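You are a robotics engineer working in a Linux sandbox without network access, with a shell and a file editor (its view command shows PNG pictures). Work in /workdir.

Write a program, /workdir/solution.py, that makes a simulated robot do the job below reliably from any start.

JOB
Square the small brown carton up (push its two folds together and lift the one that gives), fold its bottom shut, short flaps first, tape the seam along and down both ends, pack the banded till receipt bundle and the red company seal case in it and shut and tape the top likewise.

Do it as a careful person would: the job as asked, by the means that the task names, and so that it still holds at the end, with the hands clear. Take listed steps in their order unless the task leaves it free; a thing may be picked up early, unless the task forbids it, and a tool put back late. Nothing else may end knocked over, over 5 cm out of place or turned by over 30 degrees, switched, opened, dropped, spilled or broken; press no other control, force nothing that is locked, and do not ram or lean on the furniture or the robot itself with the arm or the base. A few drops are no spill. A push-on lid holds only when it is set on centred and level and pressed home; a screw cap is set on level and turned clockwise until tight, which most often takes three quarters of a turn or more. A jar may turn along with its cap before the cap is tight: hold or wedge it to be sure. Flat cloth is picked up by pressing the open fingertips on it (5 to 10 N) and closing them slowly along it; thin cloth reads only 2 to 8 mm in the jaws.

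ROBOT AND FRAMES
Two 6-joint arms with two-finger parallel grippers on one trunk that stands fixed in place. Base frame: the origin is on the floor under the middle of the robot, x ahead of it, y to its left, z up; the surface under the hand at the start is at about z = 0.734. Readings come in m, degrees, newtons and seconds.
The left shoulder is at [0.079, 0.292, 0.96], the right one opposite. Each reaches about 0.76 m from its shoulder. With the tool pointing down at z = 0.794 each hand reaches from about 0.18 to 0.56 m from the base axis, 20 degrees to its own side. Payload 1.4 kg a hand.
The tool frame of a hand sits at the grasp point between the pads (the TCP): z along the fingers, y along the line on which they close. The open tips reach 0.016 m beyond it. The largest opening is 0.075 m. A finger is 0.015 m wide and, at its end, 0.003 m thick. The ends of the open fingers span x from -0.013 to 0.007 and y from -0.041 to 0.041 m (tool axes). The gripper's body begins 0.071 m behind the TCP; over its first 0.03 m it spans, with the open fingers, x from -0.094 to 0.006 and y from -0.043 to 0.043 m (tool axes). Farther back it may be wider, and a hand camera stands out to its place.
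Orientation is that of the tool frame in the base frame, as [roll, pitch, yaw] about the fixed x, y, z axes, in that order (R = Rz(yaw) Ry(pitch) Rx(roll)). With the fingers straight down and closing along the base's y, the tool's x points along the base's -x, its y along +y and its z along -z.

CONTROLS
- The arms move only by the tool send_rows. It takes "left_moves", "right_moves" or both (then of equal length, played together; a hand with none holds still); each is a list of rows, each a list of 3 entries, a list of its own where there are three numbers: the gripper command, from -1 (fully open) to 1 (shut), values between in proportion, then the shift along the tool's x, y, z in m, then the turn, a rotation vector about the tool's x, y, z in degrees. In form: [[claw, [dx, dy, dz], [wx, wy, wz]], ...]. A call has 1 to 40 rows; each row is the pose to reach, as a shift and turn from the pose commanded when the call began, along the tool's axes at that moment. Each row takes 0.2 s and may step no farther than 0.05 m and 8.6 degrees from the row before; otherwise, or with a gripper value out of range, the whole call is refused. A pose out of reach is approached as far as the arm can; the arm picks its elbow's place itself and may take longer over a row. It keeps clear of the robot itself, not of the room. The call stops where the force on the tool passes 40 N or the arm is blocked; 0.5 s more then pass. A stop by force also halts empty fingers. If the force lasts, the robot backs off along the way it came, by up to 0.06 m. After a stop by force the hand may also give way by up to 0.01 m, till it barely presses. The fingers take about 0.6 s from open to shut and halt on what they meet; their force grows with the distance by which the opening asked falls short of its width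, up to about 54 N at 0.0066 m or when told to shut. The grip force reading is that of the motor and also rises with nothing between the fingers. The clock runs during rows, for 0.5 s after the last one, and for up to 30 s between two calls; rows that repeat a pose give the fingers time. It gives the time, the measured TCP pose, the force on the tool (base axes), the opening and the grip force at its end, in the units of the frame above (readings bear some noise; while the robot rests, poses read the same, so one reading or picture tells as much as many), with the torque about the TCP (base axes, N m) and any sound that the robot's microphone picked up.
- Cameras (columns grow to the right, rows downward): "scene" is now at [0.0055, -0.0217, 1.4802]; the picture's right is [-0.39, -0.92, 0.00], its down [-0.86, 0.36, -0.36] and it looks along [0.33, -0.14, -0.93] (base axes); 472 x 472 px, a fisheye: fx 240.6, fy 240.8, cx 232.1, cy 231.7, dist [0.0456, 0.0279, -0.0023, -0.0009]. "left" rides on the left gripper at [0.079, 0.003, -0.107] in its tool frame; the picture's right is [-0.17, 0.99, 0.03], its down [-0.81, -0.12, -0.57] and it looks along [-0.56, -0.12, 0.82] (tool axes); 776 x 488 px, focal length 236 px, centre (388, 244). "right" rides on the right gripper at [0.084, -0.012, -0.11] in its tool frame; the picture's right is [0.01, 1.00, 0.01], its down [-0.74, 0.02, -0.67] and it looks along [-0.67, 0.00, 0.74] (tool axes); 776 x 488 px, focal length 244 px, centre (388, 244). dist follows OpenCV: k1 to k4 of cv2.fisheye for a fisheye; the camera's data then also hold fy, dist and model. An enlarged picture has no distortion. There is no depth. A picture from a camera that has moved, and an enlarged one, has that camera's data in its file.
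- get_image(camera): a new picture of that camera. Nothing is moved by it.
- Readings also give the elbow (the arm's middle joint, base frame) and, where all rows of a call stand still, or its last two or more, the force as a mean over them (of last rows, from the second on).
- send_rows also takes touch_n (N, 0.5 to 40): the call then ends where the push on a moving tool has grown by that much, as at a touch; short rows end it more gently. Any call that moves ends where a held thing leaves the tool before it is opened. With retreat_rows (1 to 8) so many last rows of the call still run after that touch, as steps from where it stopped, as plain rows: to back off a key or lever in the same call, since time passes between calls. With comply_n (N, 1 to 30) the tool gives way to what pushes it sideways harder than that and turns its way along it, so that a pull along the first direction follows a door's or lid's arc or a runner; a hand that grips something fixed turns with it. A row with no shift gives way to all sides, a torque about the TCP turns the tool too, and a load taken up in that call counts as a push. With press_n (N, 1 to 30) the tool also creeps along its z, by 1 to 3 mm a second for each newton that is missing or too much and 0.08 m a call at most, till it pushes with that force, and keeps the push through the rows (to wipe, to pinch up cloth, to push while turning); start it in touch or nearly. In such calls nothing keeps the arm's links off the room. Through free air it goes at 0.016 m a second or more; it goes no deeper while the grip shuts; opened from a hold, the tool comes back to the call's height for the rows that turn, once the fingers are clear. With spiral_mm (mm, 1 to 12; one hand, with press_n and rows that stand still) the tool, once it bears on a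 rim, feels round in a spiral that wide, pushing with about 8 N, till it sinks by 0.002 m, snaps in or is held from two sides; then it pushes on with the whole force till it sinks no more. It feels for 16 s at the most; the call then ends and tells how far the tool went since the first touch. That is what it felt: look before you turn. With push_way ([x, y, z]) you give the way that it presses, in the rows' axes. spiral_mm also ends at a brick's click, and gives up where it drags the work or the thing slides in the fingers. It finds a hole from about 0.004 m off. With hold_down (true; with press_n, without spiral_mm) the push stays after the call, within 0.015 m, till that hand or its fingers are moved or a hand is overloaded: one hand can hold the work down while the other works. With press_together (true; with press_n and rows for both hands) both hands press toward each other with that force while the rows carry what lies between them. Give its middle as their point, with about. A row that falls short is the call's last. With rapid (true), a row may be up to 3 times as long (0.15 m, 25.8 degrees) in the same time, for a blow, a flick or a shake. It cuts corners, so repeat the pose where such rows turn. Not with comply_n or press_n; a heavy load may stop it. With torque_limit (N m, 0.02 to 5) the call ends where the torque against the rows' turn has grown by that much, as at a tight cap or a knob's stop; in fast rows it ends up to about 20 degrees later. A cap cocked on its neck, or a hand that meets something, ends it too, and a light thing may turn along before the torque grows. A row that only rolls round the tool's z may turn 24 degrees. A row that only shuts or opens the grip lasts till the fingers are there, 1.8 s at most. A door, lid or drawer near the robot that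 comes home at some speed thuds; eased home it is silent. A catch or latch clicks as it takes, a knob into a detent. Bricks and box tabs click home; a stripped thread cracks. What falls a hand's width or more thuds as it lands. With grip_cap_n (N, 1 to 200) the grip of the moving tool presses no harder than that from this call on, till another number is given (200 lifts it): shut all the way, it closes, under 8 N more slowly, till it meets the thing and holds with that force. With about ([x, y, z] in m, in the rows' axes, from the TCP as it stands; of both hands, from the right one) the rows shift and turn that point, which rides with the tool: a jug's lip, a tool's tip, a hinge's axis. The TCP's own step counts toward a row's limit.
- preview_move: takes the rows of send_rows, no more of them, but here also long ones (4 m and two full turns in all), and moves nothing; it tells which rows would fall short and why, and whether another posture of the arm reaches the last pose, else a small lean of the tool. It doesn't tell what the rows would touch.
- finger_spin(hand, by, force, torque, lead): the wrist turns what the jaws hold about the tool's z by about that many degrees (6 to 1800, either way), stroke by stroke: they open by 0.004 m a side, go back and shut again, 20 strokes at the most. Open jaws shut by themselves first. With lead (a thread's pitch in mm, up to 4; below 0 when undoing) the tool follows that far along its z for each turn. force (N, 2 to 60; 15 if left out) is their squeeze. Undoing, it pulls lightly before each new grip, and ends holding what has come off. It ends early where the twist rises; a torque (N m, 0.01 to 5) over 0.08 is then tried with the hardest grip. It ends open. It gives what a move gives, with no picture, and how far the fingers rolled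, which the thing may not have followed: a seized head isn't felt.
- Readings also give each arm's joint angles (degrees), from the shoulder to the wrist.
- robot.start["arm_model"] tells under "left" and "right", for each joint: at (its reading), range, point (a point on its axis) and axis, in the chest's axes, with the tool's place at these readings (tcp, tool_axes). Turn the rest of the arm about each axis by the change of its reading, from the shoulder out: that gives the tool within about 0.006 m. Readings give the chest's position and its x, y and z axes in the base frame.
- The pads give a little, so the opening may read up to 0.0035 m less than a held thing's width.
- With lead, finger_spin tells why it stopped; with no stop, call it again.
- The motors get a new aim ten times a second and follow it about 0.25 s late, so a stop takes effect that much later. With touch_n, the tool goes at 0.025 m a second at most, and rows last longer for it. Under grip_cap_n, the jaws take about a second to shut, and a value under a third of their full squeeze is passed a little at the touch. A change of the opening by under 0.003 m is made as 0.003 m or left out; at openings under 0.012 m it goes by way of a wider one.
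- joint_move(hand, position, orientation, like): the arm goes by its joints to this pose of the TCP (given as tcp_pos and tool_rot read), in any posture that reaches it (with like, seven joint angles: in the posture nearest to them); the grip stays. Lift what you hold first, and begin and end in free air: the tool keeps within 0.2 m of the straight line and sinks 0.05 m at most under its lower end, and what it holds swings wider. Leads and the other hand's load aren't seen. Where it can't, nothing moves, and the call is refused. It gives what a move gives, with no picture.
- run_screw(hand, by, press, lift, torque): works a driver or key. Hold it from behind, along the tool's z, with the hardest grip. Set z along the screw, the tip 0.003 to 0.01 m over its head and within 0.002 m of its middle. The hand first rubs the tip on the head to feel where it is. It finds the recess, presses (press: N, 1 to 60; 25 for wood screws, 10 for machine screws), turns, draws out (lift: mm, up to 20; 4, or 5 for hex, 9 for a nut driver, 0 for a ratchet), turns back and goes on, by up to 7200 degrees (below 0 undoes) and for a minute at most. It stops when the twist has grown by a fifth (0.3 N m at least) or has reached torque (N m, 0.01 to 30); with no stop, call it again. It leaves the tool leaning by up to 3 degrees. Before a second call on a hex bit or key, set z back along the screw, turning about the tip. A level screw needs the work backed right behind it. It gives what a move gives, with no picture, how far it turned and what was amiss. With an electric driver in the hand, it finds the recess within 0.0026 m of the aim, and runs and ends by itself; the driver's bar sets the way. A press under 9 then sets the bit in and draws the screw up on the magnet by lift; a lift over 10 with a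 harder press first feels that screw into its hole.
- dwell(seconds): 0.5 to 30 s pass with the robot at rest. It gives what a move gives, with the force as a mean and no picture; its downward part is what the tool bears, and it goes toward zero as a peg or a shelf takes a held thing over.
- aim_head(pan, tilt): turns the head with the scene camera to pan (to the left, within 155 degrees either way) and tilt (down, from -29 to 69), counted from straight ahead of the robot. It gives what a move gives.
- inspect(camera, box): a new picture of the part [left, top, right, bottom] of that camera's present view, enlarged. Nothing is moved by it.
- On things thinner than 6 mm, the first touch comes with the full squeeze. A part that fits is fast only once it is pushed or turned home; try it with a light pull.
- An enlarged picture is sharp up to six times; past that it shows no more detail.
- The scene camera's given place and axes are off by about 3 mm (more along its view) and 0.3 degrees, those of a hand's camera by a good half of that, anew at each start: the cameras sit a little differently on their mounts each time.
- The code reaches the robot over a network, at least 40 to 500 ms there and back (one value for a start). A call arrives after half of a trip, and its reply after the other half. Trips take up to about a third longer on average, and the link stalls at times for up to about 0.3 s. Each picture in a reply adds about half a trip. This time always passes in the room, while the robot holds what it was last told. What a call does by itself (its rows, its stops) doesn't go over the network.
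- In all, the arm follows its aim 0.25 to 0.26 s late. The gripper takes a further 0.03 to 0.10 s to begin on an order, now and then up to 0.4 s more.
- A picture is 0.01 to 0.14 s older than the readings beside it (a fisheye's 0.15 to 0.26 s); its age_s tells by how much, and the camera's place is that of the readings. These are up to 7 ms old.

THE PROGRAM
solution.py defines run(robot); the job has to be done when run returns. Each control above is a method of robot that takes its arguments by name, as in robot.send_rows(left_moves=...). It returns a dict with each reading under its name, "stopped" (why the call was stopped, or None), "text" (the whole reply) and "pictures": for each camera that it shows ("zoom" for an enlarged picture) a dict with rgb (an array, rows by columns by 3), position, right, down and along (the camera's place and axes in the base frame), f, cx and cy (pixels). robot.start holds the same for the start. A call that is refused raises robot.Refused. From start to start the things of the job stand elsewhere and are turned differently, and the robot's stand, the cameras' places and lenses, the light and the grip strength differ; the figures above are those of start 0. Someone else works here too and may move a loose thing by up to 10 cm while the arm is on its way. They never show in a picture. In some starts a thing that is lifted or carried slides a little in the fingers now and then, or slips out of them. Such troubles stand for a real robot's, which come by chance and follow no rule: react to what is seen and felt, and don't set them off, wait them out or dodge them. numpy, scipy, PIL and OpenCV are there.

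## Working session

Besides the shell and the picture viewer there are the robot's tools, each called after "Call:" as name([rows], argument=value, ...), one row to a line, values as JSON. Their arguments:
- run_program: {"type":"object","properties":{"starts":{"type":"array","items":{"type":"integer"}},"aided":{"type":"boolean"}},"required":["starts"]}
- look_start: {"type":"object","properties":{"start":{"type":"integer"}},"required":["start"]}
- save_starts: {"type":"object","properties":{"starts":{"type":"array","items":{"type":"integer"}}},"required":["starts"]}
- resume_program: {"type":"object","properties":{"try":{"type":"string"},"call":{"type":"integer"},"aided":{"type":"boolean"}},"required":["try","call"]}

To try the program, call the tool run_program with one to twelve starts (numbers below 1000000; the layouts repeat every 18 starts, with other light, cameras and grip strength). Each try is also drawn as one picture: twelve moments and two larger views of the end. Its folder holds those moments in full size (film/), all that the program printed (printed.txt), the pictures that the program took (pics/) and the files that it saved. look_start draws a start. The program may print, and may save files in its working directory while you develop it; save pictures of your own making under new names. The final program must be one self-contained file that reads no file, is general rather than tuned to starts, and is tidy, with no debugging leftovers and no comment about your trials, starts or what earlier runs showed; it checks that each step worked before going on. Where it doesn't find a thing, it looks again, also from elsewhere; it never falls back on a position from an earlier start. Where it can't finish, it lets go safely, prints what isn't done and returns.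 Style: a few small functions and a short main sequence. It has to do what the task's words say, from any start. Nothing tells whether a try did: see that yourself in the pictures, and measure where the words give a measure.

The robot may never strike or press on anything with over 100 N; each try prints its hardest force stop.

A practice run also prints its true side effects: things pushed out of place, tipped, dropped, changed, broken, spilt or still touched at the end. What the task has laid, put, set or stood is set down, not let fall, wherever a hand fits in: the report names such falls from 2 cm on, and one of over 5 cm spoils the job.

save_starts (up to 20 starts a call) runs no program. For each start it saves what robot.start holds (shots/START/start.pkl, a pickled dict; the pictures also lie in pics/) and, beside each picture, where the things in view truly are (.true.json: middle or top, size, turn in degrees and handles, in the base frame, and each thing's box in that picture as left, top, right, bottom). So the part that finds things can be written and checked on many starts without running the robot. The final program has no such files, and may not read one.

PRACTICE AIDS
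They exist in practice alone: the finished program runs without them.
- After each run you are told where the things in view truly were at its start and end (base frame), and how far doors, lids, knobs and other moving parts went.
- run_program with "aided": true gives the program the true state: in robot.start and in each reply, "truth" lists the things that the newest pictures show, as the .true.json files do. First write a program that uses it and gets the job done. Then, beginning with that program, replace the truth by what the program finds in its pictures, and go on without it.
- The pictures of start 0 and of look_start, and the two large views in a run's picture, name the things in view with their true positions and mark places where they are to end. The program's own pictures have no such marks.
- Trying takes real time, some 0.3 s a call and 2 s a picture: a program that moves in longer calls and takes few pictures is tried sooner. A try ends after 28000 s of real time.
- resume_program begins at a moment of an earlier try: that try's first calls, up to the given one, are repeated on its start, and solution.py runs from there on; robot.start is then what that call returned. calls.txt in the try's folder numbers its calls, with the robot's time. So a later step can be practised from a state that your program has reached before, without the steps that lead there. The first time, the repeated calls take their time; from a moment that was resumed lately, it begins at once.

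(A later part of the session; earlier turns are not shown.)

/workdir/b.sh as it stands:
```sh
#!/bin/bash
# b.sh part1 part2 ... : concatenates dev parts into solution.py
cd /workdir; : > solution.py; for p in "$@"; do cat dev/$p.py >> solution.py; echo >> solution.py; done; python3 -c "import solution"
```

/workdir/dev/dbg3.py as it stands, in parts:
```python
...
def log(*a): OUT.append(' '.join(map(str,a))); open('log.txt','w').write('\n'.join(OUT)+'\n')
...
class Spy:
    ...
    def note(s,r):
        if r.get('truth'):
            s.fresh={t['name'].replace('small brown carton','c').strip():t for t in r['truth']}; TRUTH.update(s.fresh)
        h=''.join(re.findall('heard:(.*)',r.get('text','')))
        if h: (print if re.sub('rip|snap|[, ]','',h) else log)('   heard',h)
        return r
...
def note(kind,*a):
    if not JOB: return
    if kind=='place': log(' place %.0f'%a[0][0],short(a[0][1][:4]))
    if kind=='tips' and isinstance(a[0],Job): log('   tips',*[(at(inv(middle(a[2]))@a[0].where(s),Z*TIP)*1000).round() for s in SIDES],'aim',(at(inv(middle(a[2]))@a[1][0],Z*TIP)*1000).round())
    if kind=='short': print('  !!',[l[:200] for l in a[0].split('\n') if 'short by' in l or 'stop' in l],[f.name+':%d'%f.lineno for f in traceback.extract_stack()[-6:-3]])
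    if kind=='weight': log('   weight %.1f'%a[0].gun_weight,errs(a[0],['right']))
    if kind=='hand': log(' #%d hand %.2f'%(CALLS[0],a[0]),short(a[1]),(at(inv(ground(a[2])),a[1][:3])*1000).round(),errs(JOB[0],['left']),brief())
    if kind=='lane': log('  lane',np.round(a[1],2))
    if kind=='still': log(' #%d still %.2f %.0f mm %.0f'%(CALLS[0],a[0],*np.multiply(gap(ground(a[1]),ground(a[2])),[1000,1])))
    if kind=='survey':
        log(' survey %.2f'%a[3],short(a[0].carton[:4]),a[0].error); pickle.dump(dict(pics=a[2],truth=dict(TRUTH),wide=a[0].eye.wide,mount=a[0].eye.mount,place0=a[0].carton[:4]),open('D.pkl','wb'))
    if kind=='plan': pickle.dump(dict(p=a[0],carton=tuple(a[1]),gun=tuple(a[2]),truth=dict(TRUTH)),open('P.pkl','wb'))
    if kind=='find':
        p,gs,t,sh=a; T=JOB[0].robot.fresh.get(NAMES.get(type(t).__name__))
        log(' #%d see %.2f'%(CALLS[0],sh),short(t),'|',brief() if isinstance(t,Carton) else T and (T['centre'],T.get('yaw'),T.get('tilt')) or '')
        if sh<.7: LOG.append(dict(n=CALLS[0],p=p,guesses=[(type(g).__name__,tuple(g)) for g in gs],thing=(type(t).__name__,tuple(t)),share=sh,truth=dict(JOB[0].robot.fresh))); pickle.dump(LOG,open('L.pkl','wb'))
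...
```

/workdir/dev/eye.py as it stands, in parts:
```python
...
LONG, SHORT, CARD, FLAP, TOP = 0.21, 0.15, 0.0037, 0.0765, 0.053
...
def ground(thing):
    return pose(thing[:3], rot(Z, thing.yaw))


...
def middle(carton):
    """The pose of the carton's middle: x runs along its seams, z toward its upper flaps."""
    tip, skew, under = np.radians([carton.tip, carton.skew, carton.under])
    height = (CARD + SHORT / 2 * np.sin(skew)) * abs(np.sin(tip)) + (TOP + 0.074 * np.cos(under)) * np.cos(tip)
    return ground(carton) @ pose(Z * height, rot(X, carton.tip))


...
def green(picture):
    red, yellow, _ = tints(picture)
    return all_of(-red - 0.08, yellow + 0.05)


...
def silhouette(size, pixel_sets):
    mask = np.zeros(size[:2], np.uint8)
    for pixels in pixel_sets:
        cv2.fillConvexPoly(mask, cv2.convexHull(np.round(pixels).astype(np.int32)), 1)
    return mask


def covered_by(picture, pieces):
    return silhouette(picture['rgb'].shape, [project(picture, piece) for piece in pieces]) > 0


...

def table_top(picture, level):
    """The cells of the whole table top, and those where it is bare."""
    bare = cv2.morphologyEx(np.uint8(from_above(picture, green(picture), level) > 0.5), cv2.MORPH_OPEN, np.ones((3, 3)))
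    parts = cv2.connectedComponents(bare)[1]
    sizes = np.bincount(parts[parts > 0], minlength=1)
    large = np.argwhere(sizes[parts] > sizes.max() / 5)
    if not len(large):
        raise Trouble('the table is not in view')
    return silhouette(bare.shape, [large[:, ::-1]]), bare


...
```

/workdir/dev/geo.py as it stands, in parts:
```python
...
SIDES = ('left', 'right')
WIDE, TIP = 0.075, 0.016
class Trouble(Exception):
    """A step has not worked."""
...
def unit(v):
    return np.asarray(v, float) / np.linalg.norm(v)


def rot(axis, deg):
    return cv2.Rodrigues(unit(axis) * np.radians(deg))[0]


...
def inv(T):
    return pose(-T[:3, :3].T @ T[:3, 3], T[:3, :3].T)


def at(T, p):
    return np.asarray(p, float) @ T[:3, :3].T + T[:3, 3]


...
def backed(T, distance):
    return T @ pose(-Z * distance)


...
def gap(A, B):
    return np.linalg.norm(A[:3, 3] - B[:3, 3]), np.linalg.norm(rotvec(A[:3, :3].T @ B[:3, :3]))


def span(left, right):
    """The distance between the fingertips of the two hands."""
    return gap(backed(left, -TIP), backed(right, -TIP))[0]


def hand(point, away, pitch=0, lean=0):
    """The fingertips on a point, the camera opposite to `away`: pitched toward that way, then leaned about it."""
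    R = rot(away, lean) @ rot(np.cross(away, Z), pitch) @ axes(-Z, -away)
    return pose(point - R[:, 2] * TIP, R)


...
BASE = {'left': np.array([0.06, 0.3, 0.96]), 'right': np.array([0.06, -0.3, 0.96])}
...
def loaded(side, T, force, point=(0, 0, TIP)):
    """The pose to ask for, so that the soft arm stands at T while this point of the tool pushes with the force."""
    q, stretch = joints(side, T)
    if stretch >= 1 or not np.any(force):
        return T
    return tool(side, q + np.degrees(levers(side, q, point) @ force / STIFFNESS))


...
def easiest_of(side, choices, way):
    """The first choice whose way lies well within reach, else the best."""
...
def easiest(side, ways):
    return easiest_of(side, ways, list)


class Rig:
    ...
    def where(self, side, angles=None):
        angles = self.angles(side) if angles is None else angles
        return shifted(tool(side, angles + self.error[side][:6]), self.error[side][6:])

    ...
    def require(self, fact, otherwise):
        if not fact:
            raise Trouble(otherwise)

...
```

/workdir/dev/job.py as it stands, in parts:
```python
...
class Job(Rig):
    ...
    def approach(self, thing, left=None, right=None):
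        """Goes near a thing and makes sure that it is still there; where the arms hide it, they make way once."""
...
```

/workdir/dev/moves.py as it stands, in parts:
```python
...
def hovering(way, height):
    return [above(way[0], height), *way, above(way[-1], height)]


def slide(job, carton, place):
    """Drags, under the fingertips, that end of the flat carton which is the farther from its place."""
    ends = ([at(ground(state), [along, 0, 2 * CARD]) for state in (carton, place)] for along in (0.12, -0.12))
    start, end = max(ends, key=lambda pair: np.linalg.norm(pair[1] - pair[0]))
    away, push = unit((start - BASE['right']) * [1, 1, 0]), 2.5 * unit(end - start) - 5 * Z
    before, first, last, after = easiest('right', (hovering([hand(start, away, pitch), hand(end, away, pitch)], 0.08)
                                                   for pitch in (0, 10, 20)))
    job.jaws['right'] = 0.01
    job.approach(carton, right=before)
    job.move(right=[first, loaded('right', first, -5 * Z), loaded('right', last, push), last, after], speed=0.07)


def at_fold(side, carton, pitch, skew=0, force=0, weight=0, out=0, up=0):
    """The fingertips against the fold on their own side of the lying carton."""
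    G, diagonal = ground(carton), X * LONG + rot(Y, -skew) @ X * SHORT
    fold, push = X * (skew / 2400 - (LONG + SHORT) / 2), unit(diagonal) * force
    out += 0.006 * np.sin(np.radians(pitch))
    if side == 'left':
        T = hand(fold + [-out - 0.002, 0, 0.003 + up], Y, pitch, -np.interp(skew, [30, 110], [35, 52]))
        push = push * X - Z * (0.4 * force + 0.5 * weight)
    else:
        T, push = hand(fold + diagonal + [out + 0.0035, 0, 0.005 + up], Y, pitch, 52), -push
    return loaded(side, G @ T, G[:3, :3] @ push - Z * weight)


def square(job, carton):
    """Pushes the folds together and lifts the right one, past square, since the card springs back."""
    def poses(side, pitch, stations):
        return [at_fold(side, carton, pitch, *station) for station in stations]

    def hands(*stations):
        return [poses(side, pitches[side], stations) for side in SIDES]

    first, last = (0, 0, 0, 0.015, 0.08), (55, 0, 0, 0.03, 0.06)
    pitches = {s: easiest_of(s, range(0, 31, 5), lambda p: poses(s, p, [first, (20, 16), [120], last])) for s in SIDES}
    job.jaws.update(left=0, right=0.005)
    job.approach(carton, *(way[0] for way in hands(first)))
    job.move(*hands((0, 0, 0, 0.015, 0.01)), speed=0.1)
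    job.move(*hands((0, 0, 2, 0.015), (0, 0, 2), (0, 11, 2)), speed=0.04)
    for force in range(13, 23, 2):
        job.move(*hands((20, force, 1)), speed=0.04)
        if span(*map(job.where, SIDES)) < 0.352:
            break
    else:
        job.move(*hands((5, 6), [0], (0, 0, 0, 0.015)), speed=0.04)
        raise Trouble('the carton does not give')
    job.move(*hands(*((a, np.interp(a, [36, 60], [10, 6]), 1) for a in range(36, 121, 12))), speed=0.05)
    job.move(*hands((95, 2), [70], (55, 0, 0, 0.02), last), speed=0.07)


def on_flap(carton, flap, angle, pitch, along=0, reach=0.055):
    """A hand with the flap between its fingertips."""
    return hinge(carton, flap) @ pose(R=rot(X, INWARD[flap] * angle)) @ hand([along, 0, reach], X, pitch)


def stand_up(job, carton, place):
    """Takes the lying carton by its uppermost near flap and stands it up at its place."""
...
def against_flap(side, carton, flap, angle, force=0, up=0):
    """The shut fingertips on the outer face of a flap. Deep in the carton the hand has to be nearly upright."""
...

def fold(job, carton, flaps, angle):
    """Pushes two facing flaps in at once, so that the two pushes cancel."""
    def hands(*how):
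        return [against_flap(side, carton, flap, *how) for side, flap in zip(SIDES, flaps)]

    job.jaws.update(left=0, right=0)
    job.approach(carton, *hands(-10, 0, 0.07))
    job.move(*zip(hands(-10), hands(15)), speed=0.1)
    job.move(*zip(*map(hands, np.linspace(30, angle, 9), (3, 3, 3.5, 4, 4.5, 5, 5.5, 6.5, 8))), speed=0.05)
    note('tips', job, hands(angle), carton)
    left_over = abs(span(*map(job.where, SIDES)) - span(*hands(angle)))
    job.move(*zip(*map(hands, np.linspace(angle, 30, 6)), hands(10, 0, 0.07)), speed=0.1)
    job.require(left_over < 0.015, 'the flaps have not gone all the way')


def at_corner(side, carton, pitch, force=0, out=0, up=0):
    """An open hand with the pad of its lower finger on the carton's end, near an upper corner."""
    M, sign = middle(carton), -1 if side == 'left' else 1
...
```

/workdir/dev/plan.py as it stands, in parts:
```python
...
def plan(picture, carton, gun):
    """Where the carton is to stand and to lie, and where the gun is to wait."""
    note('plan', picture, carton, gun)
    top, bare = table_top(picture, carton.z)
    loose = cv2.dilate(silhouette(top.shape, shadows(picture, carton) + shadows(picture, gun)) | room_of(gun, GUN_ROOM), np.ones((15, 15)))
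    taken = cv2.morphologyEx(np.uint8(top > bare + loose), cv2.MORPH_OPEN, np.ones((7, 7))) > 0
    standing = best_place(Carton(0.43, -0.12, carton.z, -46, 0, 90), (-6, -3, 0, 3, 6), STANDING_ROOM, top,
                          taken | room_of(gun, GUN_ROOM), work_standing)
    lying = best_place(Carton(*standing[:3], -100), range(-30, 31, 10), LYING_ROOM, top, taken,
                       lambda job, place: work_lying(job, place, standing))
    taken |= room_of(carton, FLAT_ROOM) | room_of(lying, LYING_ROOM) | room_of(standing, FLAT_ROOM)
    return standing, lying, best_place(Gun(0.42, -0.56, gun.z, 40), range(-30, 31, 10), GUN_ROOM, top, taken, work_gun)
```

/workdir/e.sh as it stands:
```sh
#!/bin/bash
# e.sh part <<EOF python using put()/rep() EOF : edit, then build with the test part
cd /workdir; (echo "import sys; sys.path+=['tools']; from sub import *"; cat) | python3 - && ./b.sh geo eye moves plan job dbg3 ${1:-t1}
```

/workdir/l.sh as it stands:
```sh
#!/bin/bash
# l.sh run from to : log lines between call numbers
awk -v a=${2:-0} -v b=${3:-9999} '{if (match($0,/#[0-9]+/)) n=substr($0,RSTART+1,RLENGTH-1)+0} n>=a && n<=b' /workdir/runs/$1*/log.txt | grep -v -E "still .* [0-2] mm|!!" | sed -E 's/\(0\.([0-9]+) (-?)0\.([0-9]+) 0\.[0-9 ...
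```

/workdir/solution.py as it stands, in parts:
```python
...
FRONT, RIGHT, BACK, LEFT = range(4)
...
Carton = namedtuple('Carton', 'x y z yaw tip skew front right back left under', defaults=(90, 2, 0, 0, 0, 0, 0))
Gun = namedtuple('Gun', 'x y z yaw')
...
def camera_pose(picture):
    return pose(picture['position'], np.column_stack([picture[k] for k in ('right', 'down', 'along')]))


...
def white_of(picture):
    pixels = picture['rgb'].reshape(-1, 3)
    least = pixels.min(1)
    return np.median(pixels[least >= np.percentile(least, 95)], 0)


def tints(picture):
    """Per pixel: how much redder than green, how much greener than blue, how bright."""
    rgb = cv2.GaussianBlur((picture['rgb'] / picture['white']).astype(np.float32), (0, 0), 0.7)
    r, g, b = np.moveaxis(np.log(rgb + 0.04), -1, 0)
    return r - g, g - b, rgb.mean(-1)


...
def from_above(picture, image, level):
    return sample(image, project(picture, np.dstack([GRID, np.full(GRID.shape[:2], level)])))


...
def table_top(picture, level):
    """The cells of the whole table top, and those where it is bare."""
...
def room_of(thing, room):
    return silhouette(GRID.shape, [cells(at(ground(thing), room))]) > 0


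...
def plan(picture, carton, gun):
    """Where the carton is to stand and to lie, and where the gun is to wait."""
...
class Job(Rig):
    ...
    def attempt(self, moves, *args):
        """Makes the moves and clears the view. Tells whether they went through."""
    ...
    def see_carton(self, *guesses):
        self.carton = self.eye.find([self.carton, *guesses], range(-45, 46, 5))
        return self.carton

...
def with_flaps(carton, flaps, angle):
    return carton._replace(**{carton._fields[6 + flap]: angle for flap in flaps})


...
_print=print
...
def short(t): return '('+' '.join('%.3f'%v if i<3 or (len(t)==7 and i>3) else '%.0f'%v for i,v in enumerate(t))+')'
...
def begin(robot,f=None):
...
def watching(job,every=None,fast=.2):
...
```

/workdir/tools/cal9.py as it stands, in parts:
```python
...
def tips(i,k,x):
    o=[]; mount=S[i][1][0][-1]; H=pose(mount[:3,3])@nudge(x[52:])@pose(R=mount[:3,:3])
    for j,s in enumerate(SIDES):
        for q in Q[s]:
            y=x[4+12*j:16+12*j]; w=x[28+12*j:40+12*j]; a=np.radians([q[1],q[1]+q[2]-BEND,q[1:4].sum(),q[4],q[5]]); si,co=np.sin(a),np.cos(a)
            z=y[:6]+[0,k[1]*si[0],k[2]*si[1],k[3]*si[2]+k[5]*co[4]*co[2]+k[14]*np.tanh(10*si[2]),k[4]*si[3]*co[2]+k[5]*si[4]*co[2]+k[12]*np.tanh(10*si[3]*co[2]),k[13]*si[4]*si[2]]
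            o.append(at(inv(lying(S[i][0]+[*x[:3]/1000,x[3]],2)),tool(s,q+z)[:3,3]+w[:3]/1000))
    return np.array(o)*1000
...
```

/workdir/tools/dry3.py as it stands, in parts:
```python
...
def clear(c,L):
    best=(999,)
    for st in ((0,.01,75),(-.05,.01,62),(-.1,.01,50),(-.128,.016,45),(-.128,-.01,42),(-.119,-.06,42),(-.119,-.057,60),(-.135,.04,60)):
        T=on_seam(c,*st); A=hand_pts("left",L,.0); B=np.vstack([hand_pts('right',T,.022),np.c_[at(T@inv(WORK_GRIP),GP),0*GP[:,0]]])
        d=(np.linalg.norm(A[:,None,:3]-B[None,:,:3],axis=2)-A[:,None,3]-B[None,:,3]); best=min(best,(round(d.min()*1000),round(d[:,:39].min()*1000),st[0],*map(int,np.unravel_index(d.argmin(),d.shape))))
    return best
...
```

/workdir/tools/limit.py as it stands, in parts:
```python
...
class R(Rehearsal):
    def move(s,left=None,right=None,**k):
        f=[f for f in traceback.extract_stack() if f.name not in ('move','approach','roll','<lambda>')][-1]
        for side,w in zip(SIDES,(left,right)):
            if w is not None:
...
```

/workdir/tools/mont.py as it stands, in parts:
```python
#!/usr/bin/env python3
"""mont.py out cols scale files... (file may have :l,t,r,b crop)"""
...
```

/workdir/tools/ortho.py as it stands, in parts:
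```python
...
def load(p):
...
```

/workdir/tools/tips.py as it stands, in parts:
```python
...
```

View /tmp/m.png

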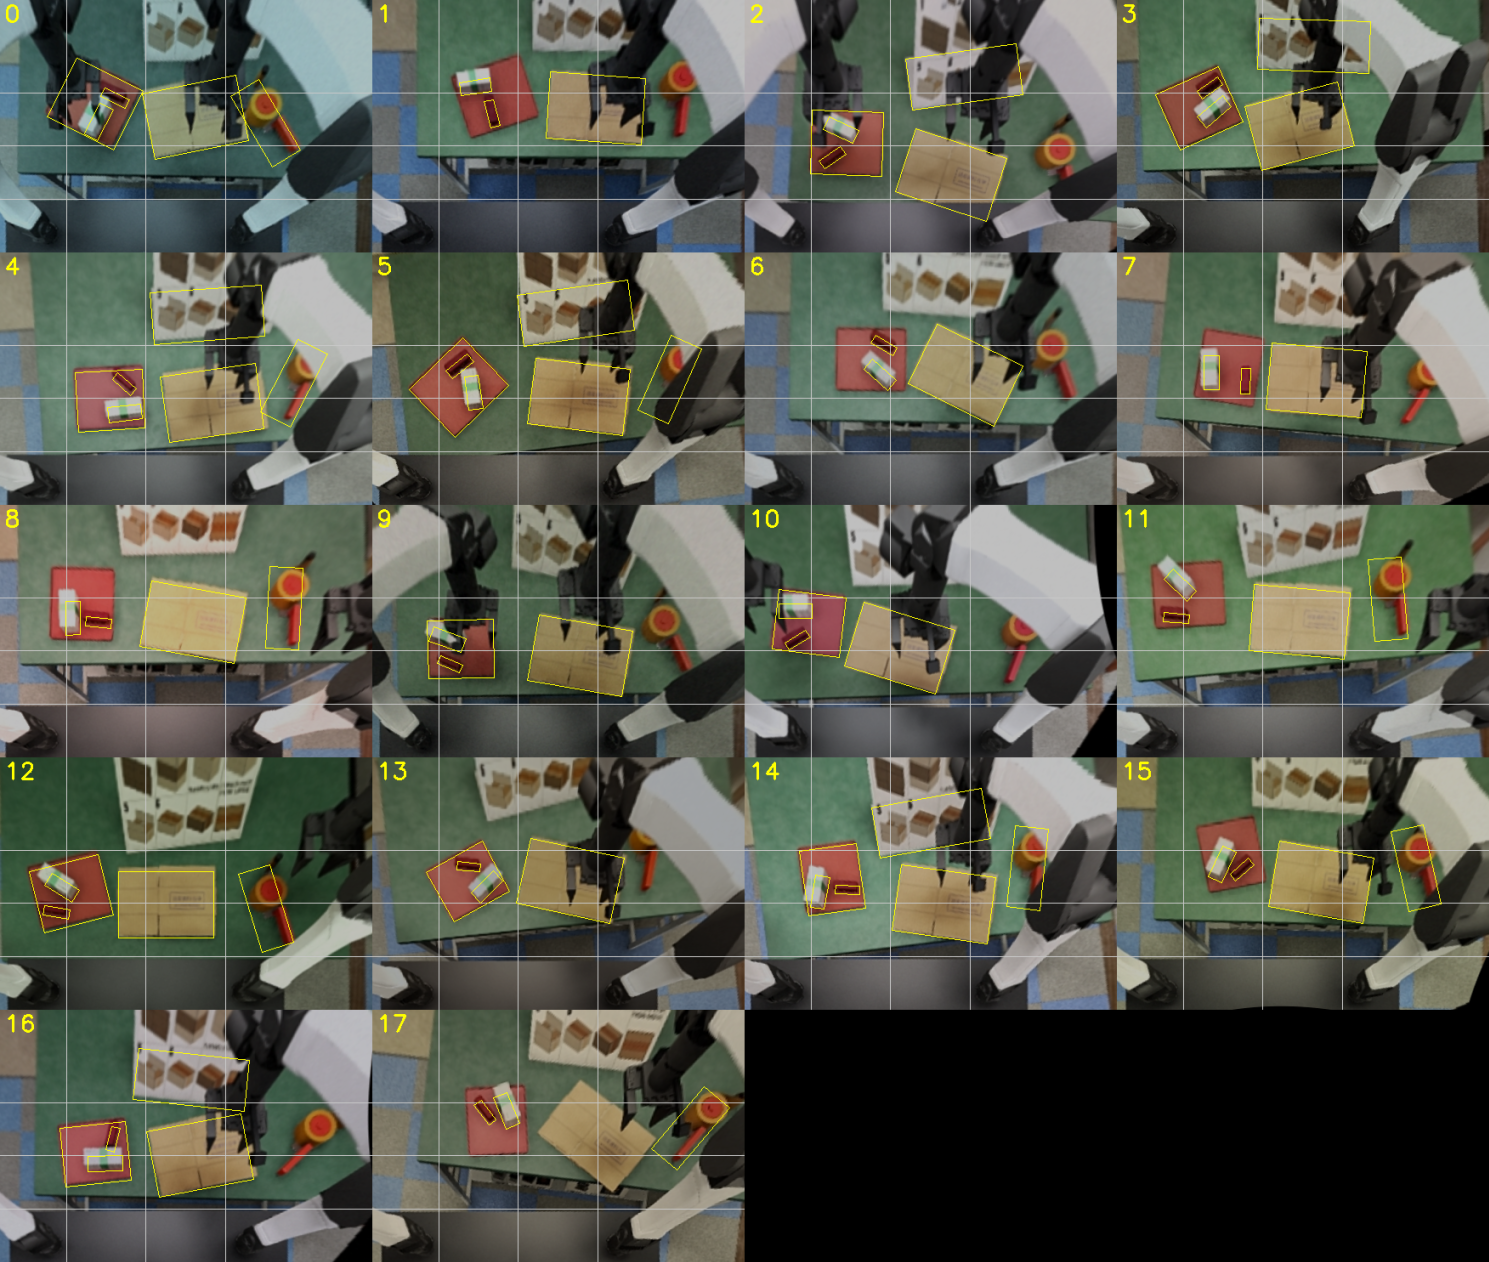

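```bash
cd /workdir && cat > tools/planmap.py <<'E'
import sys; sys.path[:0]=['/workdir','/workdir/tools']
import solution
from solution import *
from solution import _print
M={}
_bp=solution.best_place
def bp(wish,turns,room,top,taken,moves):
    M.setdefault('top',top); M.setdefault('taken',taken.copy()); r=_bp(wish,turns,room,top,taken,moves); M.setdefault('P',[]).append((r,room)); return r
solution.best_place=bp
solution.note=lambda k,*a: _print('  %.0f'%a[0][0],short(a[0][1][:4]),end='') if k=='place' else None
ims=[]
for f in sys.argv[1:]:
    M.clear(); P=pickle.load(open(f,'rb')); t=time.time(); _print(f[5:-6],end=''); c=Carton(*P['carton']); plan(P['p'],c,Gun(*P['gun'])); _print('  %.0f s'%(time.time()-t))
    im=from_above(P['p'],P['p']['rgb'],c.z).copy()
    for m,col in [(M['top'],(255,255,255)),(M['taken'],(255,0,255))]+[(room_of(*a),col) for a,col in zip(M['P'],((255,255,0),(0,255,255),(0,0,255)))]:
        cv2.drawContours(im,cv2.findContours(np.uint8(m),cv2.RETR_LIST,cv2.CHAIN_APPROX_NONE)[0],-1,col,1)
    ims.append(cv2.resize(im[::-1,::-1],None,fx=1.3,fy=1.3))
ims+=[ims[0]*0]*(-len(ims)%3)
cv2.imwrite('/tmp/m.png',np.vstack([np.hstack(ims[i:i+3]) for i in range(0,len(ims),3)])[:,:,::-1])
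E
python3 tools/planmap.py runs/078_start{1,2,3}/P.pkl; python3 tools/limit.py
```

```text
078_start1  -7 (0.350 0.040 0.727 -43)  -11 (0.370 0.020 0.727 -70)  7 (0.400 -0.700 0.727 10)  8 s
078_start2  -4 (0.410 -0.100 0.730 -49)  -2 (0.390 -0.200 0.730 -100)  8 (0.440 -0.620 0.730 30)  59 s
078_start3  1 (0.450 -0.160 0.721 -49)  1 (0.450 -0.160 0.721 -100)  10 (0.440 -0.620 0.721 30)  37 s
0.43 -0.12 -46 plane 8 1 bcam r tape:895; 3 J4 r fold:801; 8 stretch r fold:798
0.45 -0.12 -46 plane 3 -4 J4 r fold:801; -1 stretch r fold:798; 6 bcam r tape:895; 7 J4 l fold:798
0.43 -0.14 -49 plane 3 2 bcam r tape:895; 6 J4 l fold:798; 6 J4 r fold:801
0.41 -0.12 -46 plane 12 -4 bcam r tape:895; 8 J4 r fold:801
0.43 -0.1 -43 plane 12 0 J4 r fold:801; 0 bcam r tape:895; 3 stretch r fold:798
0.43 -0.12 -100 3 bwrist l stand_up:737; 4 J4 r lay_down:825
0.45 -0.22 -90 4 J4 r lay_down:825; 4 bwrist l stand_up:737
0.41 -0.16 -100 -3 bwrist l stand_up:737; 4 J4 r lay_down:825
```

View /tmp/m.png

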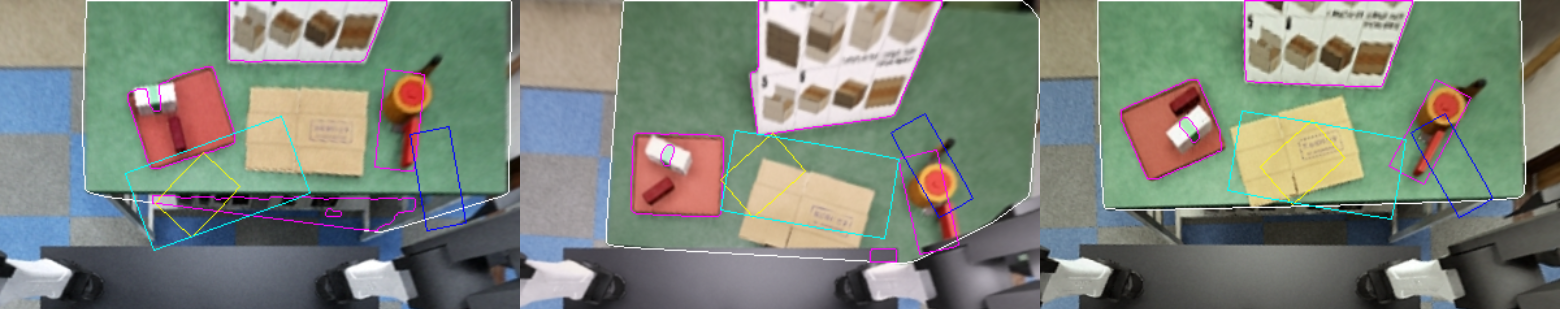

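```bash
cd /workdir && ./e.sh all <<'E'
rep('eye','''    parts = cv2.connectedComponents(bare)[1]
''','''    parts = cv2.connectedComponents(cv2.morphologyEx(bare, cv2.MORPH_OPEN, np.ones((13, 13))))[1]
''')
E
python3 tools/planmap.py runs/078_start{1,4,12}/P.pkl;  ./l.sh 078_start3 110 200 | head -40; ls runs/078_start3/pics | grep zoom.png | tr '\n' ' '
```

```text
078_start1  -0 (0.450 -0.160 0.727 -49)  -1 (0.450 -0.280 0.727 -100)  3 (0.420 -0.680 0.727 10)  34 s
078_start4  3 (0.430 -0.140 0.742 -49)  2 (0.450 -0.220 0.742 -90)  12 (0.400 -0.660 0.742 20)  46 s
078_start12  1 (0.430 -0.120 0.736 -46)  3 (0.430 -0.100 0.736 -100)  10 (0.440 -0.580 0.736 40)  73 s
 #110 see 0.86 (451 -174 -46 0 52 -1 -0 -7 1 0) | 
=== #110 t=262 3 make_true
 #111 see 0.86 (451 -174 -46 0 52 -1 0 -7 1 0) | 
 #121 see 0.79 (445 -163 -48 0 87 0 1 -6 1 0) | 
=== #121 t=295 4 fold_short_flaps
 #122 see 0.80 (445 -163 -48 0 87 -0 2 -6 1 0) | 
 #131 see 0.81 (453 -154 -46 0 84 -0 1 -6 19 0) | 
 #140 see 0.84 (446 -163 -48 0 82 -1 18 -6 20 0) | 
 tips [-87. -20. 9.] [103. -25. 8.] aim [-98. -23. 14.]
=== #146 t=364 5 fold_long_flaps
 #147 see 0.82 (440 -159 -48 0 86 -1 89 -7 95 0) | 
 #156 see 0.79 (450 -166 -49 0 86 -1 88 18 92 0) | 
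 #168 see 0.81 (448 -164 -48 0 86 16 87 18 85 0) | FBF=17
 tips [-11. 58. 50.] [-28. -37. 49.] aim [-17. 27. 53.]
#173 fold: the flaps have not gone all the way
 #180 see 0.90 (401 -187 -50 0 86 45 88 20 87 0) | FBF=48 RBF=89
 tips [-44. 34. 5.] [-31. -47. 33.] aim [-16. 27. 54.]
#185 fold: the flaps have not gone all the way
 #192 see 0.90 (340 -225 -40 0 87 48 85 19 87 0) | BBF=19 FBF=48 LBF=89 RBF=89 RW=87 [ 0.341 -0.222 0.849] yNone tNone
 tips [-17. 30. 59.] [-32. -36. 38.] aim [-17. 27. 53.]
#197 fold: the flaps have not gone all the way
014_zoom.png 015_zoom.png 082_zoom.png 086_zoom.png 087_zoom.png 088_zoom.png 091_zoom.png 104_zoom.png 105_zoom.png 108_zoom.png 112_zoom.png 114_zoom.png 125_zoom.png 126_zoom.png 129_zoom.png 138_zoom.png 139_zoom.png 142_zoom.png 151_zoom.png 152_zoom.png 154_zoom.png 162_zoom.png 165_zoom.png 173_zoom.png 175_zoom.png 181_zoom.png 183_zoom.png 191_zoom.png 193_zoom.png 196_zoom.png 205_zoom.png 207_zoom.png 218_zoom.png 220_zoom.png 231_zoom.png 233_zoom.png 
```

View /tmp/m.png

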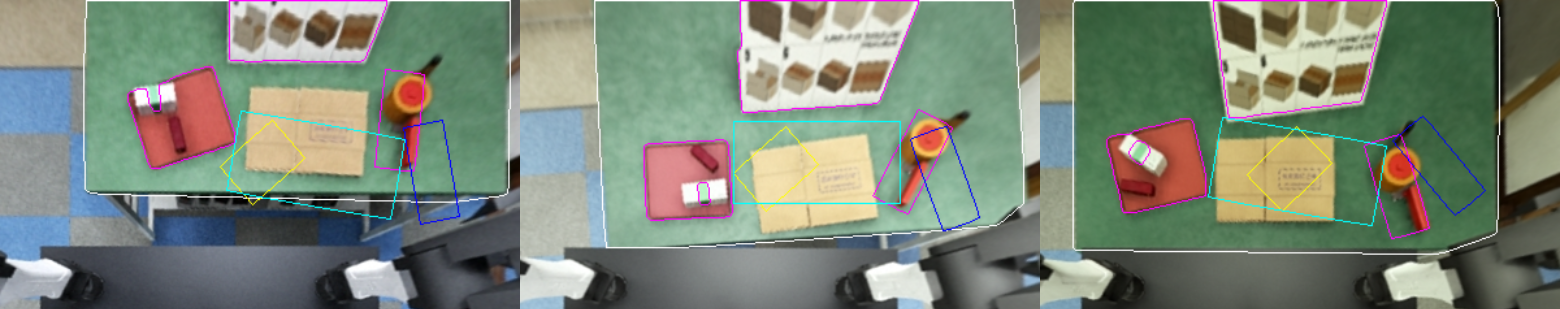

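```bash
cd /workdir && cat > dev/t2.py <<'E'
def run(robot):
    job=begin(robot,'078_start3/S146.pkl'); CALLS[0]=168; job.carton=with_flaps(job.carton,(BACK,FRONT),20); c=job.see_carton()
    watching(job,2,.11); job.attempt(fold,c,(BACK,FRONT),90); job.see_carton()
E
./b.sh geo eye moves plan job dbg3 t2; python3 - <<'E'
from solution import *
from solution import _print
for s in range(18):
    S=pickle.load(open(f'shots/{s}/start.pkl','rb')); p=S['pictures']['scene']; p=dict(p,pose=camera_pose(p),white=white_of(p))
    top,bare=table_top(p,.734); r=from_above(p,tints(p)[0],.734)[cv2.erode(top&bare,np.ones((9,9)))>0]
    _print(s,np.percentile(r,[1,50,90,99]).round(2),end='; ')
E
```

```text
0 [-0.33 -0.28 -0.24 -0.1 ]; 1 [-0.38 -0.32 -0.29 -0.26]; 2 [-0.3  -0.25 -0.22 -0.18]; 3 [-0.37 -0.32 -0.28 -0.24]; 4 [-0.28 -0.24 -0.2  -0.16]; 5 [-0.28 -0.24 -0.18 -0.15]; 6 [-0.3  -0.25 -0.19 -0.16]; 7 [-0.34 -0.27 -0.23 -0.19]; 8 [-0.19 -0.15 -0.12 -0.1 ]; 9 [-0.3  -0.25 -0.22 -0.19]; 10 [-0.35 -0.3  -0.26 -0.22]; 11 [-0.34 -0.28 -0.22 -0.17]; 12 [-0.48 -0.42 -0.36 -0.31]; 13 [-0.25 -0.2  -0.16 -0.13]; 14 [-0.39 -0.32 -0.25 -0.21]; 15 [-0.35 -0.3  -0.25 -0.21]; 16 [-0.43 -0.37 -0.32 -0.25]; 17 [-0.24 -0.2  -0.18 -0.17]; 
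```

Call:
resume_program(try="078_start3", call=168, aided=true)

```text
start 3: the program ran to its end; ended at 476 s after 33 calls; force stops 0; side effects: none; picture: runs/082_start3/film.png
truly, at the start (base frame, m): small brown carton middle [0.455, -0.065, 0.724], turned -75.0 degrees; banded till receipt bundle middle [0.528, 0.183, 0.747], turned 130.0 degrees; small brown carton inside top [0.412, -0.076, 0.801], turned -75.0 degrees; red company seal case middle [0.619, 0.2, 0.74], turned -54.0 degrees; small brown carton front bottom flap middle [0.37, -0.088, 0.724], turned to 0.0 degrees (shut 90.0, open 0.0); small brown carton left bottom flap middle [0.366, -0.058, 0.731], turned to 0.0 degrees (shut 90.0, open 0.0); small brown carton back bottom flap middle [0.409, -0.232, 0.733], turned to 0.0 degrees (shut 90.0, open 0.0); small brown carton left wall middle [0.448, -0.035, 0.731], turned to 2.0 degrees (shut 90.0, open 0.0); small brown carton back wall middle [0.494, -0.209, 0.733], turned to 178.0 degrees (shut 90.0, open 0.0); small brown carton left top flap middle [0.53, -0.013, 0.731], turned to 0.0 degrees (shut 90.0, open 0.0); small brown carton front top flap middle [0.541, -0.041, 0.724], turned to 0.0 degrees (shut 90.0, open 0.0); small brown carton back top flap middle [0.58, -0.186, 0.733], turned to 0.0 degrees (shut 90.0, open 0.0); carton leaflet middle [0.778, -0.192, 0.855], turned -92.0 degrees; outgoing goods tray middle [0.541, 0.24, 0.728], turned -66.0 degrees
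truly, at the end (base frame, m): small brown carton middle [0.341, -0.232, 0.849], turned -51.0 degrees; banded till receipt bundle middle [0.528, 0.183, 0.747], turned 130.0 degrees; small brown carton inside top [0.401, -0.183, 0.893], turned -51.0 degrees; red company seal case middle [0.619, 0.2, 0.74], turned -54.0 degrees; small brown carton front bottom flap middle [0.364, -0.213, 0.924], turned to 50.1 degrees (shut 90.0, open 0.0); small brown carton right bottom flap middle [0.448, -0.238, 0.896], turned to 89.1 degrees (shut 90.0, open 0.0); small brown carton front top flap middle [0.342, -0.231, 0.76], turned to 1.6 degrees (shut 90.0, open 0.0); red tape gun middle [0.44, -0.622, 0.751], turned 30.0 degrees; small brown carton right wall middle [0.471, -0.268, 0.849], turned to 87.4 degrees (shut 90.0, open 0.0)
truly, parts that move: small brown carton front bottom flap turns from 90 (shut) to 0 (open) degrees: 0 at the start, -1.6 to 90.3 on the way, 50.1 at the end; small brown carton left bottom flap turns from 90 (shut) to 0 (open) degrees: 0 at the start, 0 to 158.5 on the way, 89.4 at the end; small brown carton back bottom flap turns from 90 (shut) to 0 (open) degrees: 0 at the start, -12.6 to 46.8 on the way, 22.9 at the end; small brown carton left wall turns from 90 (shut) to 0 (open) degrees: 2 at the start, 2 to 129.4 on the way, 87.4 at the end; small brown carton back wall turns from 90 (shut) to 0 (open) degrees: 178 at the start, 50.6 to 178 on the way, 92.6 at the end; small brown carton left top flap turns from 90 (shut) to 0 (open) degrees: 0 at the start, -1.5 to 0 on the way, -1.3 at the end; small brown carton front top flap turns from 90 (shut) to 0 (open) degrees: 0 at the start, -0.3 to 7.3 on the way, 1.6 at the end; small brown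 carton back top flap turns from 90 (shut) to 0 (open) degrees: 0 at the start, -2.4 to 1.5 on the way, -1.3 at the end
#191 fold: the flaps have not gone all the way
```

```bash
cd /workdir && ./l.sh 082; python3 tools/tips.py 082 168 200 .448 -.164 .848 -48 | cut -d' ' -f1,2,3- | sed -E 's/q \[[^]]*\] //; s/ +/ /g' | head -22; tools/mont.py /tmp/m.png 4 0.8 $(ls -v runs/082*/pics/*zoom.png | sed -n 3,10p)
```

```text
 #169 see 0.83 (448 -164 -48 0 86 16 89 18 86 0) | FBF=17
 #173 l e[ 0 -1 -6] F[14 -6 2] r e[-2 -2 -6] F[-6 -3 -3] op 0.0 0.0 BBF=18 FBF=17 LBF=88 RBF=89 RW=87 [ 0.443 -0.165 0.849] y-47.0
 #175 l e[22 6 12] F[16 -4 5] r e[-4 -4 -4] F[-8 -5 -1] op 0.0 0.0 BBF=36 FBF=33 LBF=88 LW=88 RBF=89 [ 0.446 -0.159 0.849] y-49.0
 #177 l e[34 8 24] F[15 -4 6] r e[ 0 -3 3] F[-10 -6 1] op 0.0 0.0 BBF=42 FBF=49 LBF=89 LW=88 RBF=89 [ 0.446 -0.159 0.849] y-49.0
 #179 l e[42 5 34] F[15 -3 6] r e[6 1 8] F[-7 -4 3] op 0.0 0.0 BBF=47 FBF=69 FTF=3 LBF=89 LW=87 RBF=89 [ 0.442 -0.162 0.849] y-49.0
 #181 l e[45 3 34] F[4 3 8] r e[ 8 1 12] F[-7 -3 6] op 0.0 0.0 BBF=23 FBF=90 FTF=7 LBF=90 RBF=90 RW=87 [ 0.431 -0.17 0.849] y-51.0
 #183 l e[46 -6 50] F[ 5 4 12] r e[18 6 24] F[-6 -5 9] op 0.0 0.0 BBF=23 FBF=90 FTF=7 LBF=90 RBF=90 RW=87 [ 0.431 -0.17 0.849] y-51.0
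 tips [-11. 62. 50.] [-27. -38. 49.] aim [-17. 27. 53.]
 #185 l e[5 0 7] F[-9 5 -3] r e[-1 0 4] F[7 1 1] op 0.0 0.0 BBF=23 FBF=50 LBF=90 RBF=89 RW=87 [ 0.408 -0.184 0.849] y-52.0
 #187 l e[ -1 4 -14] F[ 0 -1 -2] r e[-1 0 3] F[5 3 2] op 0.0 0.0 BBF=23 FBF=50 LBF=89 RBF=89 RW=87 [ 0.403 -0.185 0.849] y-51.0
 #189 l e[6 3 1] F[-13 8 -4] r e[0 1 4] F[6 2 3] op 0.0 0.0 BBF=23 FBF=50 LBF=89 RBF=89 RW=87 [ 0.403 -0.185 0.849] y-51.0
 #191 l e[ 0 1 -6] F[ 9 -6 2] r e[ 1 -2 4] F[ 1 3 -5] op 0.0 0.0 BBF=23 FBF=50 LBF=89 RBF=89 RW=87 [ 0.403 -0.185 0.849] y-51.0
#191 fold: the flaps have not gone all the way
 #198 see 0.85 (403 -187 -51 0 86 45 87 24 87 0) | FBF=50 RBF=89 RW=87
170 l move tip [-16.9 83.9 176.3] goal [-16 90 180] z [ 0.8 -0.43 -0.42] F [-2 1 1] op0.0
170 r move tip [-27.3 -92. 184.4] goal [-27 -90 180] z [ 0.12 0.71 -0.7 ] F [ 0 3 -2] op0.0
172 l move tip [-16.3 63.2 103.9] goal [-17 64 110] z [ 0.71 -0.5 -0.5 ] F [1 1 1] op0.0
172 r move tip [-27. -66.6 103.8] goal [-27 -64 110] z [ 0.1 0.69 -0.72] F [ 1 -4 4] op0.0
174 l move tip [-14.2 48.6 100.5] goal [-25 28 89] z [ 0.68 -0.47 -0.57] F [ 0 -2 -1] op0.0
174 r move tip [-26.3 -45.3 95.6] goal [-26 -40 99] z [ 0.11 0.62 -0.77] F [ 0 2 -1] op0.0
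176 l move tip [-12.2 48.2 92. ] goal [-30 17 68] z [ 0.69 -0.39 -0.6 ] F [-1 -4 -4] op0.0
176 r move tip [-25.5 -34.2 86. ] goal [-27 -32 83] z [ 0.11 0.56 -0.82] F [ 0 4 -4] op0.0
178 l move tip [-10.4 51.6 77.3] goal [-36 16 42] z [ 0.7 -0.32 -0.64] F [ 0 -5 -5] op0.0
178 r move tip [-25.5 -28.9 69.8] goal [-29 -34 61] z [ 0.11 0.5 -0.86] F [ 0 1 -3] op0.0
180 l move tip [-11.4 60.4 51.9] goal [-42 24 17] z [ 0.64 -0.27 -0.72] F [ 1 -5 -8] op0.0
180 r move tip [-26.8 -37.7 50.2] goal [-32 -45 38] z [ 0.1 0.41 -0.91] F [ 0 2 -5] op0.0
182 l move tip [-10.8 61.7 50.7] goal [-49 31 -1] z [ 0.65 -0.25 -0.72] F [ 1 -4 -12] op0.0
182 r move tip [-26.9 -37.7 49.3] goal [-34 -56 25] z [ 0.1 0.37 -0.92] F [ 0 3 -10] op0.0
184 l move tip [-12.8 29.7 72.5] goal [-17 26 65] z [ 0.63 -0.37 -0.68] F [-2 1 1] op0.0
184 r move tip [-27. -25.6 68.9] goal [-27 -25 65] z [ 0.12 0.48 -0.87] F [ 0 1 -2] op0.0
186 l move tip [-21.4 32.8 73.6] goal [-17 31 88] z [ 0.64 -0.43 -0.63] F [ 0 -1 0] op0.0
186 r move tip [-26.8 -31.2 91.6] goal [-27 -31 88] z [ 0.12 0.58 -0.81] F [ 0 1 -2] op0.0
188 l move tip [-14.6 55.6 105.6] goal [-17 49 104] z [ 0.68 -0.49 -0.55] F [ 1 -1 -1] op0.0
188 r move tip [-27.5 -49. 108.4] goal [-27 -49 104] z [ 0.12 0.67 -0.73] F [0 1 0] op0.0
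190 l move tip [-17.4 70.5 174.6] goal [-17 69 181] z [ 0.76 -0.46 -0.47] F [0 0 0] op0.0
190 r move tip [-24.6 -69.6 185.1] goal [-27 -69 181] z [ 0.13 0.71 -0.69] F [-1 2 -2] op0.0
(1508, 754)
```

View /tmp/m.png

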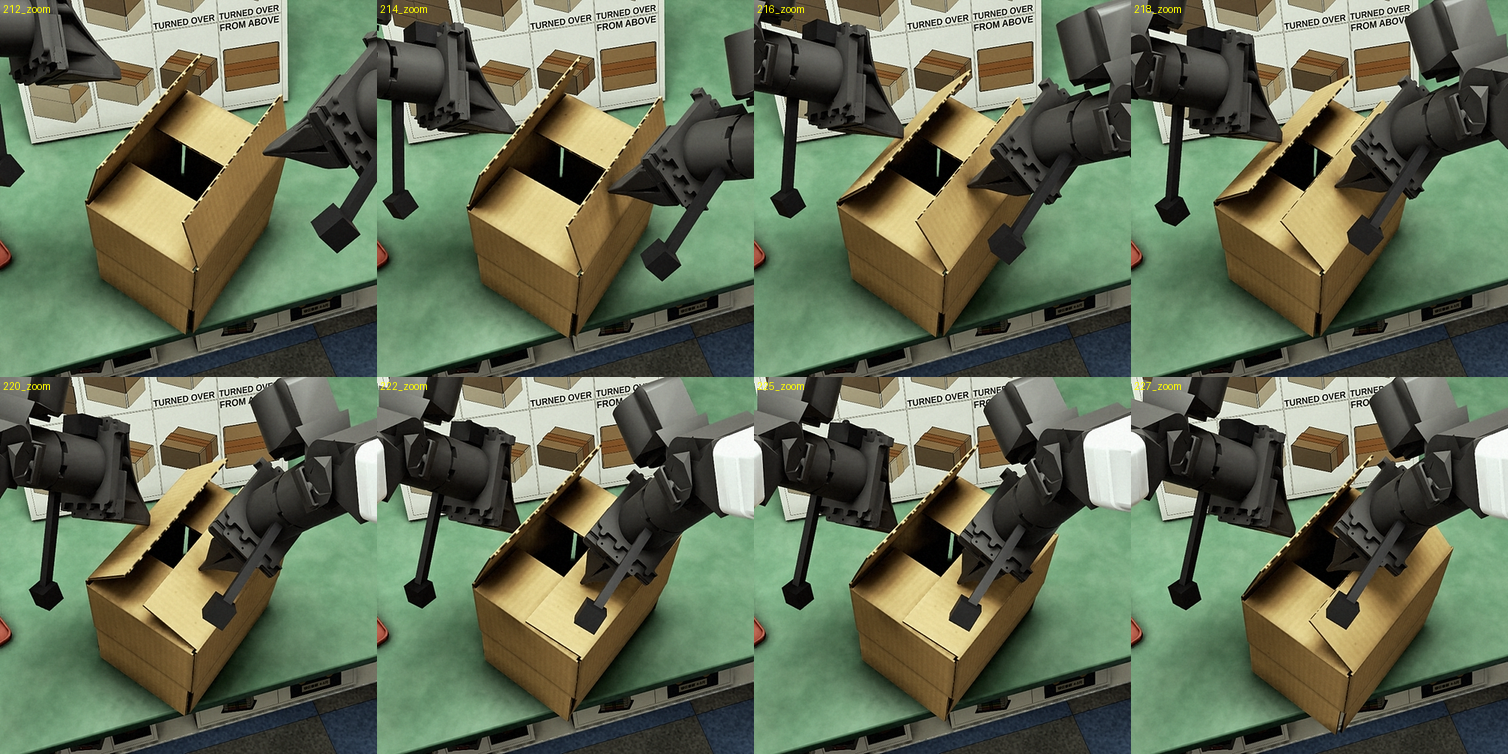

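```bash
cd /workdir && ./e.sh t2 <<'E'
rep('geo','''def span(left, right):
    """The distance between the fingertips of the two hands."""
    return gap(backed(left, -TIP), backed(right, -TIP))[0]
''','''def tips(T):
    return at(T, Z * TIP)


def span(A, B):
    return np.linalg.norm(tips(A) - tips(B))
''')
put('eye','''def table_top(picture, level):
    """The cells of the whole table top, and those where it is bare."""
    bare, red = opened(from_above(picture, green(picture), level) > 0.5, 3), from_above(picture, tints(picture)[0], level)
    parts = cv2.connectedComponents(np.uint8(opened(bare & (red * bare.sum() < red[bare].sum() / 2), 9)))[1]
    sizes = np.bincount(parts[parts > 0], minlength=1)
    large = np.argwhere(sizes[parts] > sizes.max() / 5)
    if not len(large):
        raise Trouble('the table is not in view')
    return silhouette(bare.shape, [large[:, ::-1]]), bare
''')
rep('eye','def covered_by(','''def opened(mask, size):
    return cv2.morphologyEx(np.uint8(mask), cv2.MORPH_OPEN, np.ones((size, size))) > 0


def covered_by(''')
rep('plan','cv2.morphologyEx(np.uint8(top > bare + loose), cv2.MORPH_OPEN, np.ones((7, 7))) > 0','opened(top > bare + loose, 7)')
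put('moves','''def slide(job, carton, place):
    """Drags, under the fingertips, that end of the flat carton which is the farther from its place."""
    ends = ([at(ground(state), [along, 0, 2 * CARD]) for state in (carton, place)] for along in (0.12, -0.12))
    start, end = max(ends, key=lambda pair: np.linalg.norm(pair[1] - pair[0]))
    away, push = unit((start - BASE['right']) * [1, 1, 0]), 2.5 * unit(end - start) - 5 * Z
    before, first, last, after = easiest('right', (hovering([hand(p, rot(Z, turn) @ away, pitch) for p in (start, end)], 0.08)
                                                   for turn in (0, -80, 80) for pitch in (0, 10, 20)))
    job.jaws['right'] = 0.01
    job.approach(carton, right=before)
    job.move(right=[first, loaded('right', first, -5 * Z), loaded('right', last, push), last, after], speed=0.07)
''')
rep('moves',"push = push * X - Z * (0.4 * force + 0.5 * weight)","push = push * X - Z * 0.4 * force")
put('moves','''def square(job, carton):
    """Pushes the folds together and lifts the right one, past square, since the card springs back.
    The tips only meet the folds at their creases while they bear on the table."""
    def poses(side, pitch, stations):
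        return [at_fold(side, carton, pitch, *station) for station in stations]

    def way(side, *stations):
        return poses(side, pitches[side], stations)

    def hands(*stations):
        return [way(side, *stations) for side in SIDES]

    first, last = (0, 0, 0, 0.012, 0.08), (55, 0, 0, 0.03, 0.06)
    pitches = {s: easiest_of(s, range(0, 31, 5), lambda p: poses(s, p, [first, (20, 16), [120], last])) for s in SIDES}
    job.jaws.update(left=0, right=0.0045)
    job.approach(carton, *(way[0] for way in hands(first)))
    job.move(*hands((0, 0, 0, 0.012, 0.01)), speed=0.1)
    job.move(*hands((0, 0, 2, 0.012)), speed=0.04)
    job.move(way('left', (0, 7, 5, 0.01)), way('right', (0, 13, 4.5, -0.008)), speed=0.04)
    for force in range(13, 23, 2):
        job.move(way('left', (0, force - 5, 5, 0.01)), way('right', (20, force, 1, -0.008)), speed=0.025)
        note('square', job, carton, force)
        job.require(span(job.where('right'), job.goal['right']) > 0.012, 'a fold has slipped off the fingertips')
        if span(*map(job.where, SIDES)) < 0.353:
            break
    else:
        job.move(*hands((5, 6, 2), [0], (0, 0, 0, 0.015)), speed=0.04)
        raise Trouble('the carton does not give')
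    job.move(*hands(*((a, np.interp(a, [36, 60], [force - 3, 6]), 1) for a in range(36, 121, 12))), speed=0.05)
    job.move(*hands((95, 2), [70], (55, 0, 0, 0.02), last), speed=0.07)
''')
put('moves','''def fold(job, carton, flaps, angle):
    """Pushes two facing flaps in at once, so that the two pushes cancel; a hand that lags behind is led farther."""
    def hands(*how):
        return [against_flap(side, carton, flap, *how) for side, flap in zip(SIDES, flaps)]

    job.jaws.update(left=0, right=0)
    job.approach(carton, *hands(-10, 0, 0.07))
    job.move(*zip(hands(-10), hands(15)), speed=0.1)
    lead = np.zeros((2, 3))
    for step, force in zip(np.linspace(30, angle, 9), (3, 3.5, 4, 4.5, 5, 5, 5.5, 6, 7.5)):
        job.move(*map(shifted, hands(step, force), lead), speed=0.05)
        lead = np.clip(lead + [0.8 * (tips(T) - tips(job.where(s))) for s, T in zip(SIDES, hands(step))], -0.025, 0.025)
    note('tips', job, hands(angle), carton, lead)
    left_over = abs(span(*map(job.where, SIDES)) - span(*hands(angle)))
    job.move(*zip(*map(hands, np.linspace(angle, 30, 6)), hands(10, 0, 0.07)), speed=0.1)
    job.require(left_over < 0.015, 'the flaps have not gone all the way')
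''')
rep('dbg3',"Z*TIP)*1000).round())\n","Z*TIP)*1000).round(),'lead',*(a[3]@middle(a[2])[:3,:3]*1000).round())\n    if kind=='square' and isinstance(a[0],Job): log('   square',a[2],*[(tips(inv(ground(a[1]))@a[0].where(s))*1000).round() for s in SIDES],'span %.0f lag %.0f'%(span(*map(a[0].where,SIDES))*1000,span(a[0].where('right'),a[0].goal['right'])*1000))\n")
E
sed -i 's/watching(job,2,.11)/watching(job,9,.11)/' dev/t2.py; ./b.sh geo eye moves plan job dbg3 t2; python3 tools/planmap.py runs/078_start{1,4,12}/P.pkl
```

```text
078_start1  -2 (0.430 -0.120 0.727 -46)  3 (0.450 -0.280 0.727 -100)  3 (0.420 -0.680 0.727 10)  33 s
078_start4  1 (0.350 -0.140 0.742 -52)  5 (0.430 -0.260 0.742 -100)  9 (0.420 -0.680 0.742 10)  51 s
078_start12  0 (0.430 -0.100 0.736 -46)  7 (0.470 -0.200 0.736 -80)  10 (0.460 -0.620 0.736 20)  61 s
```

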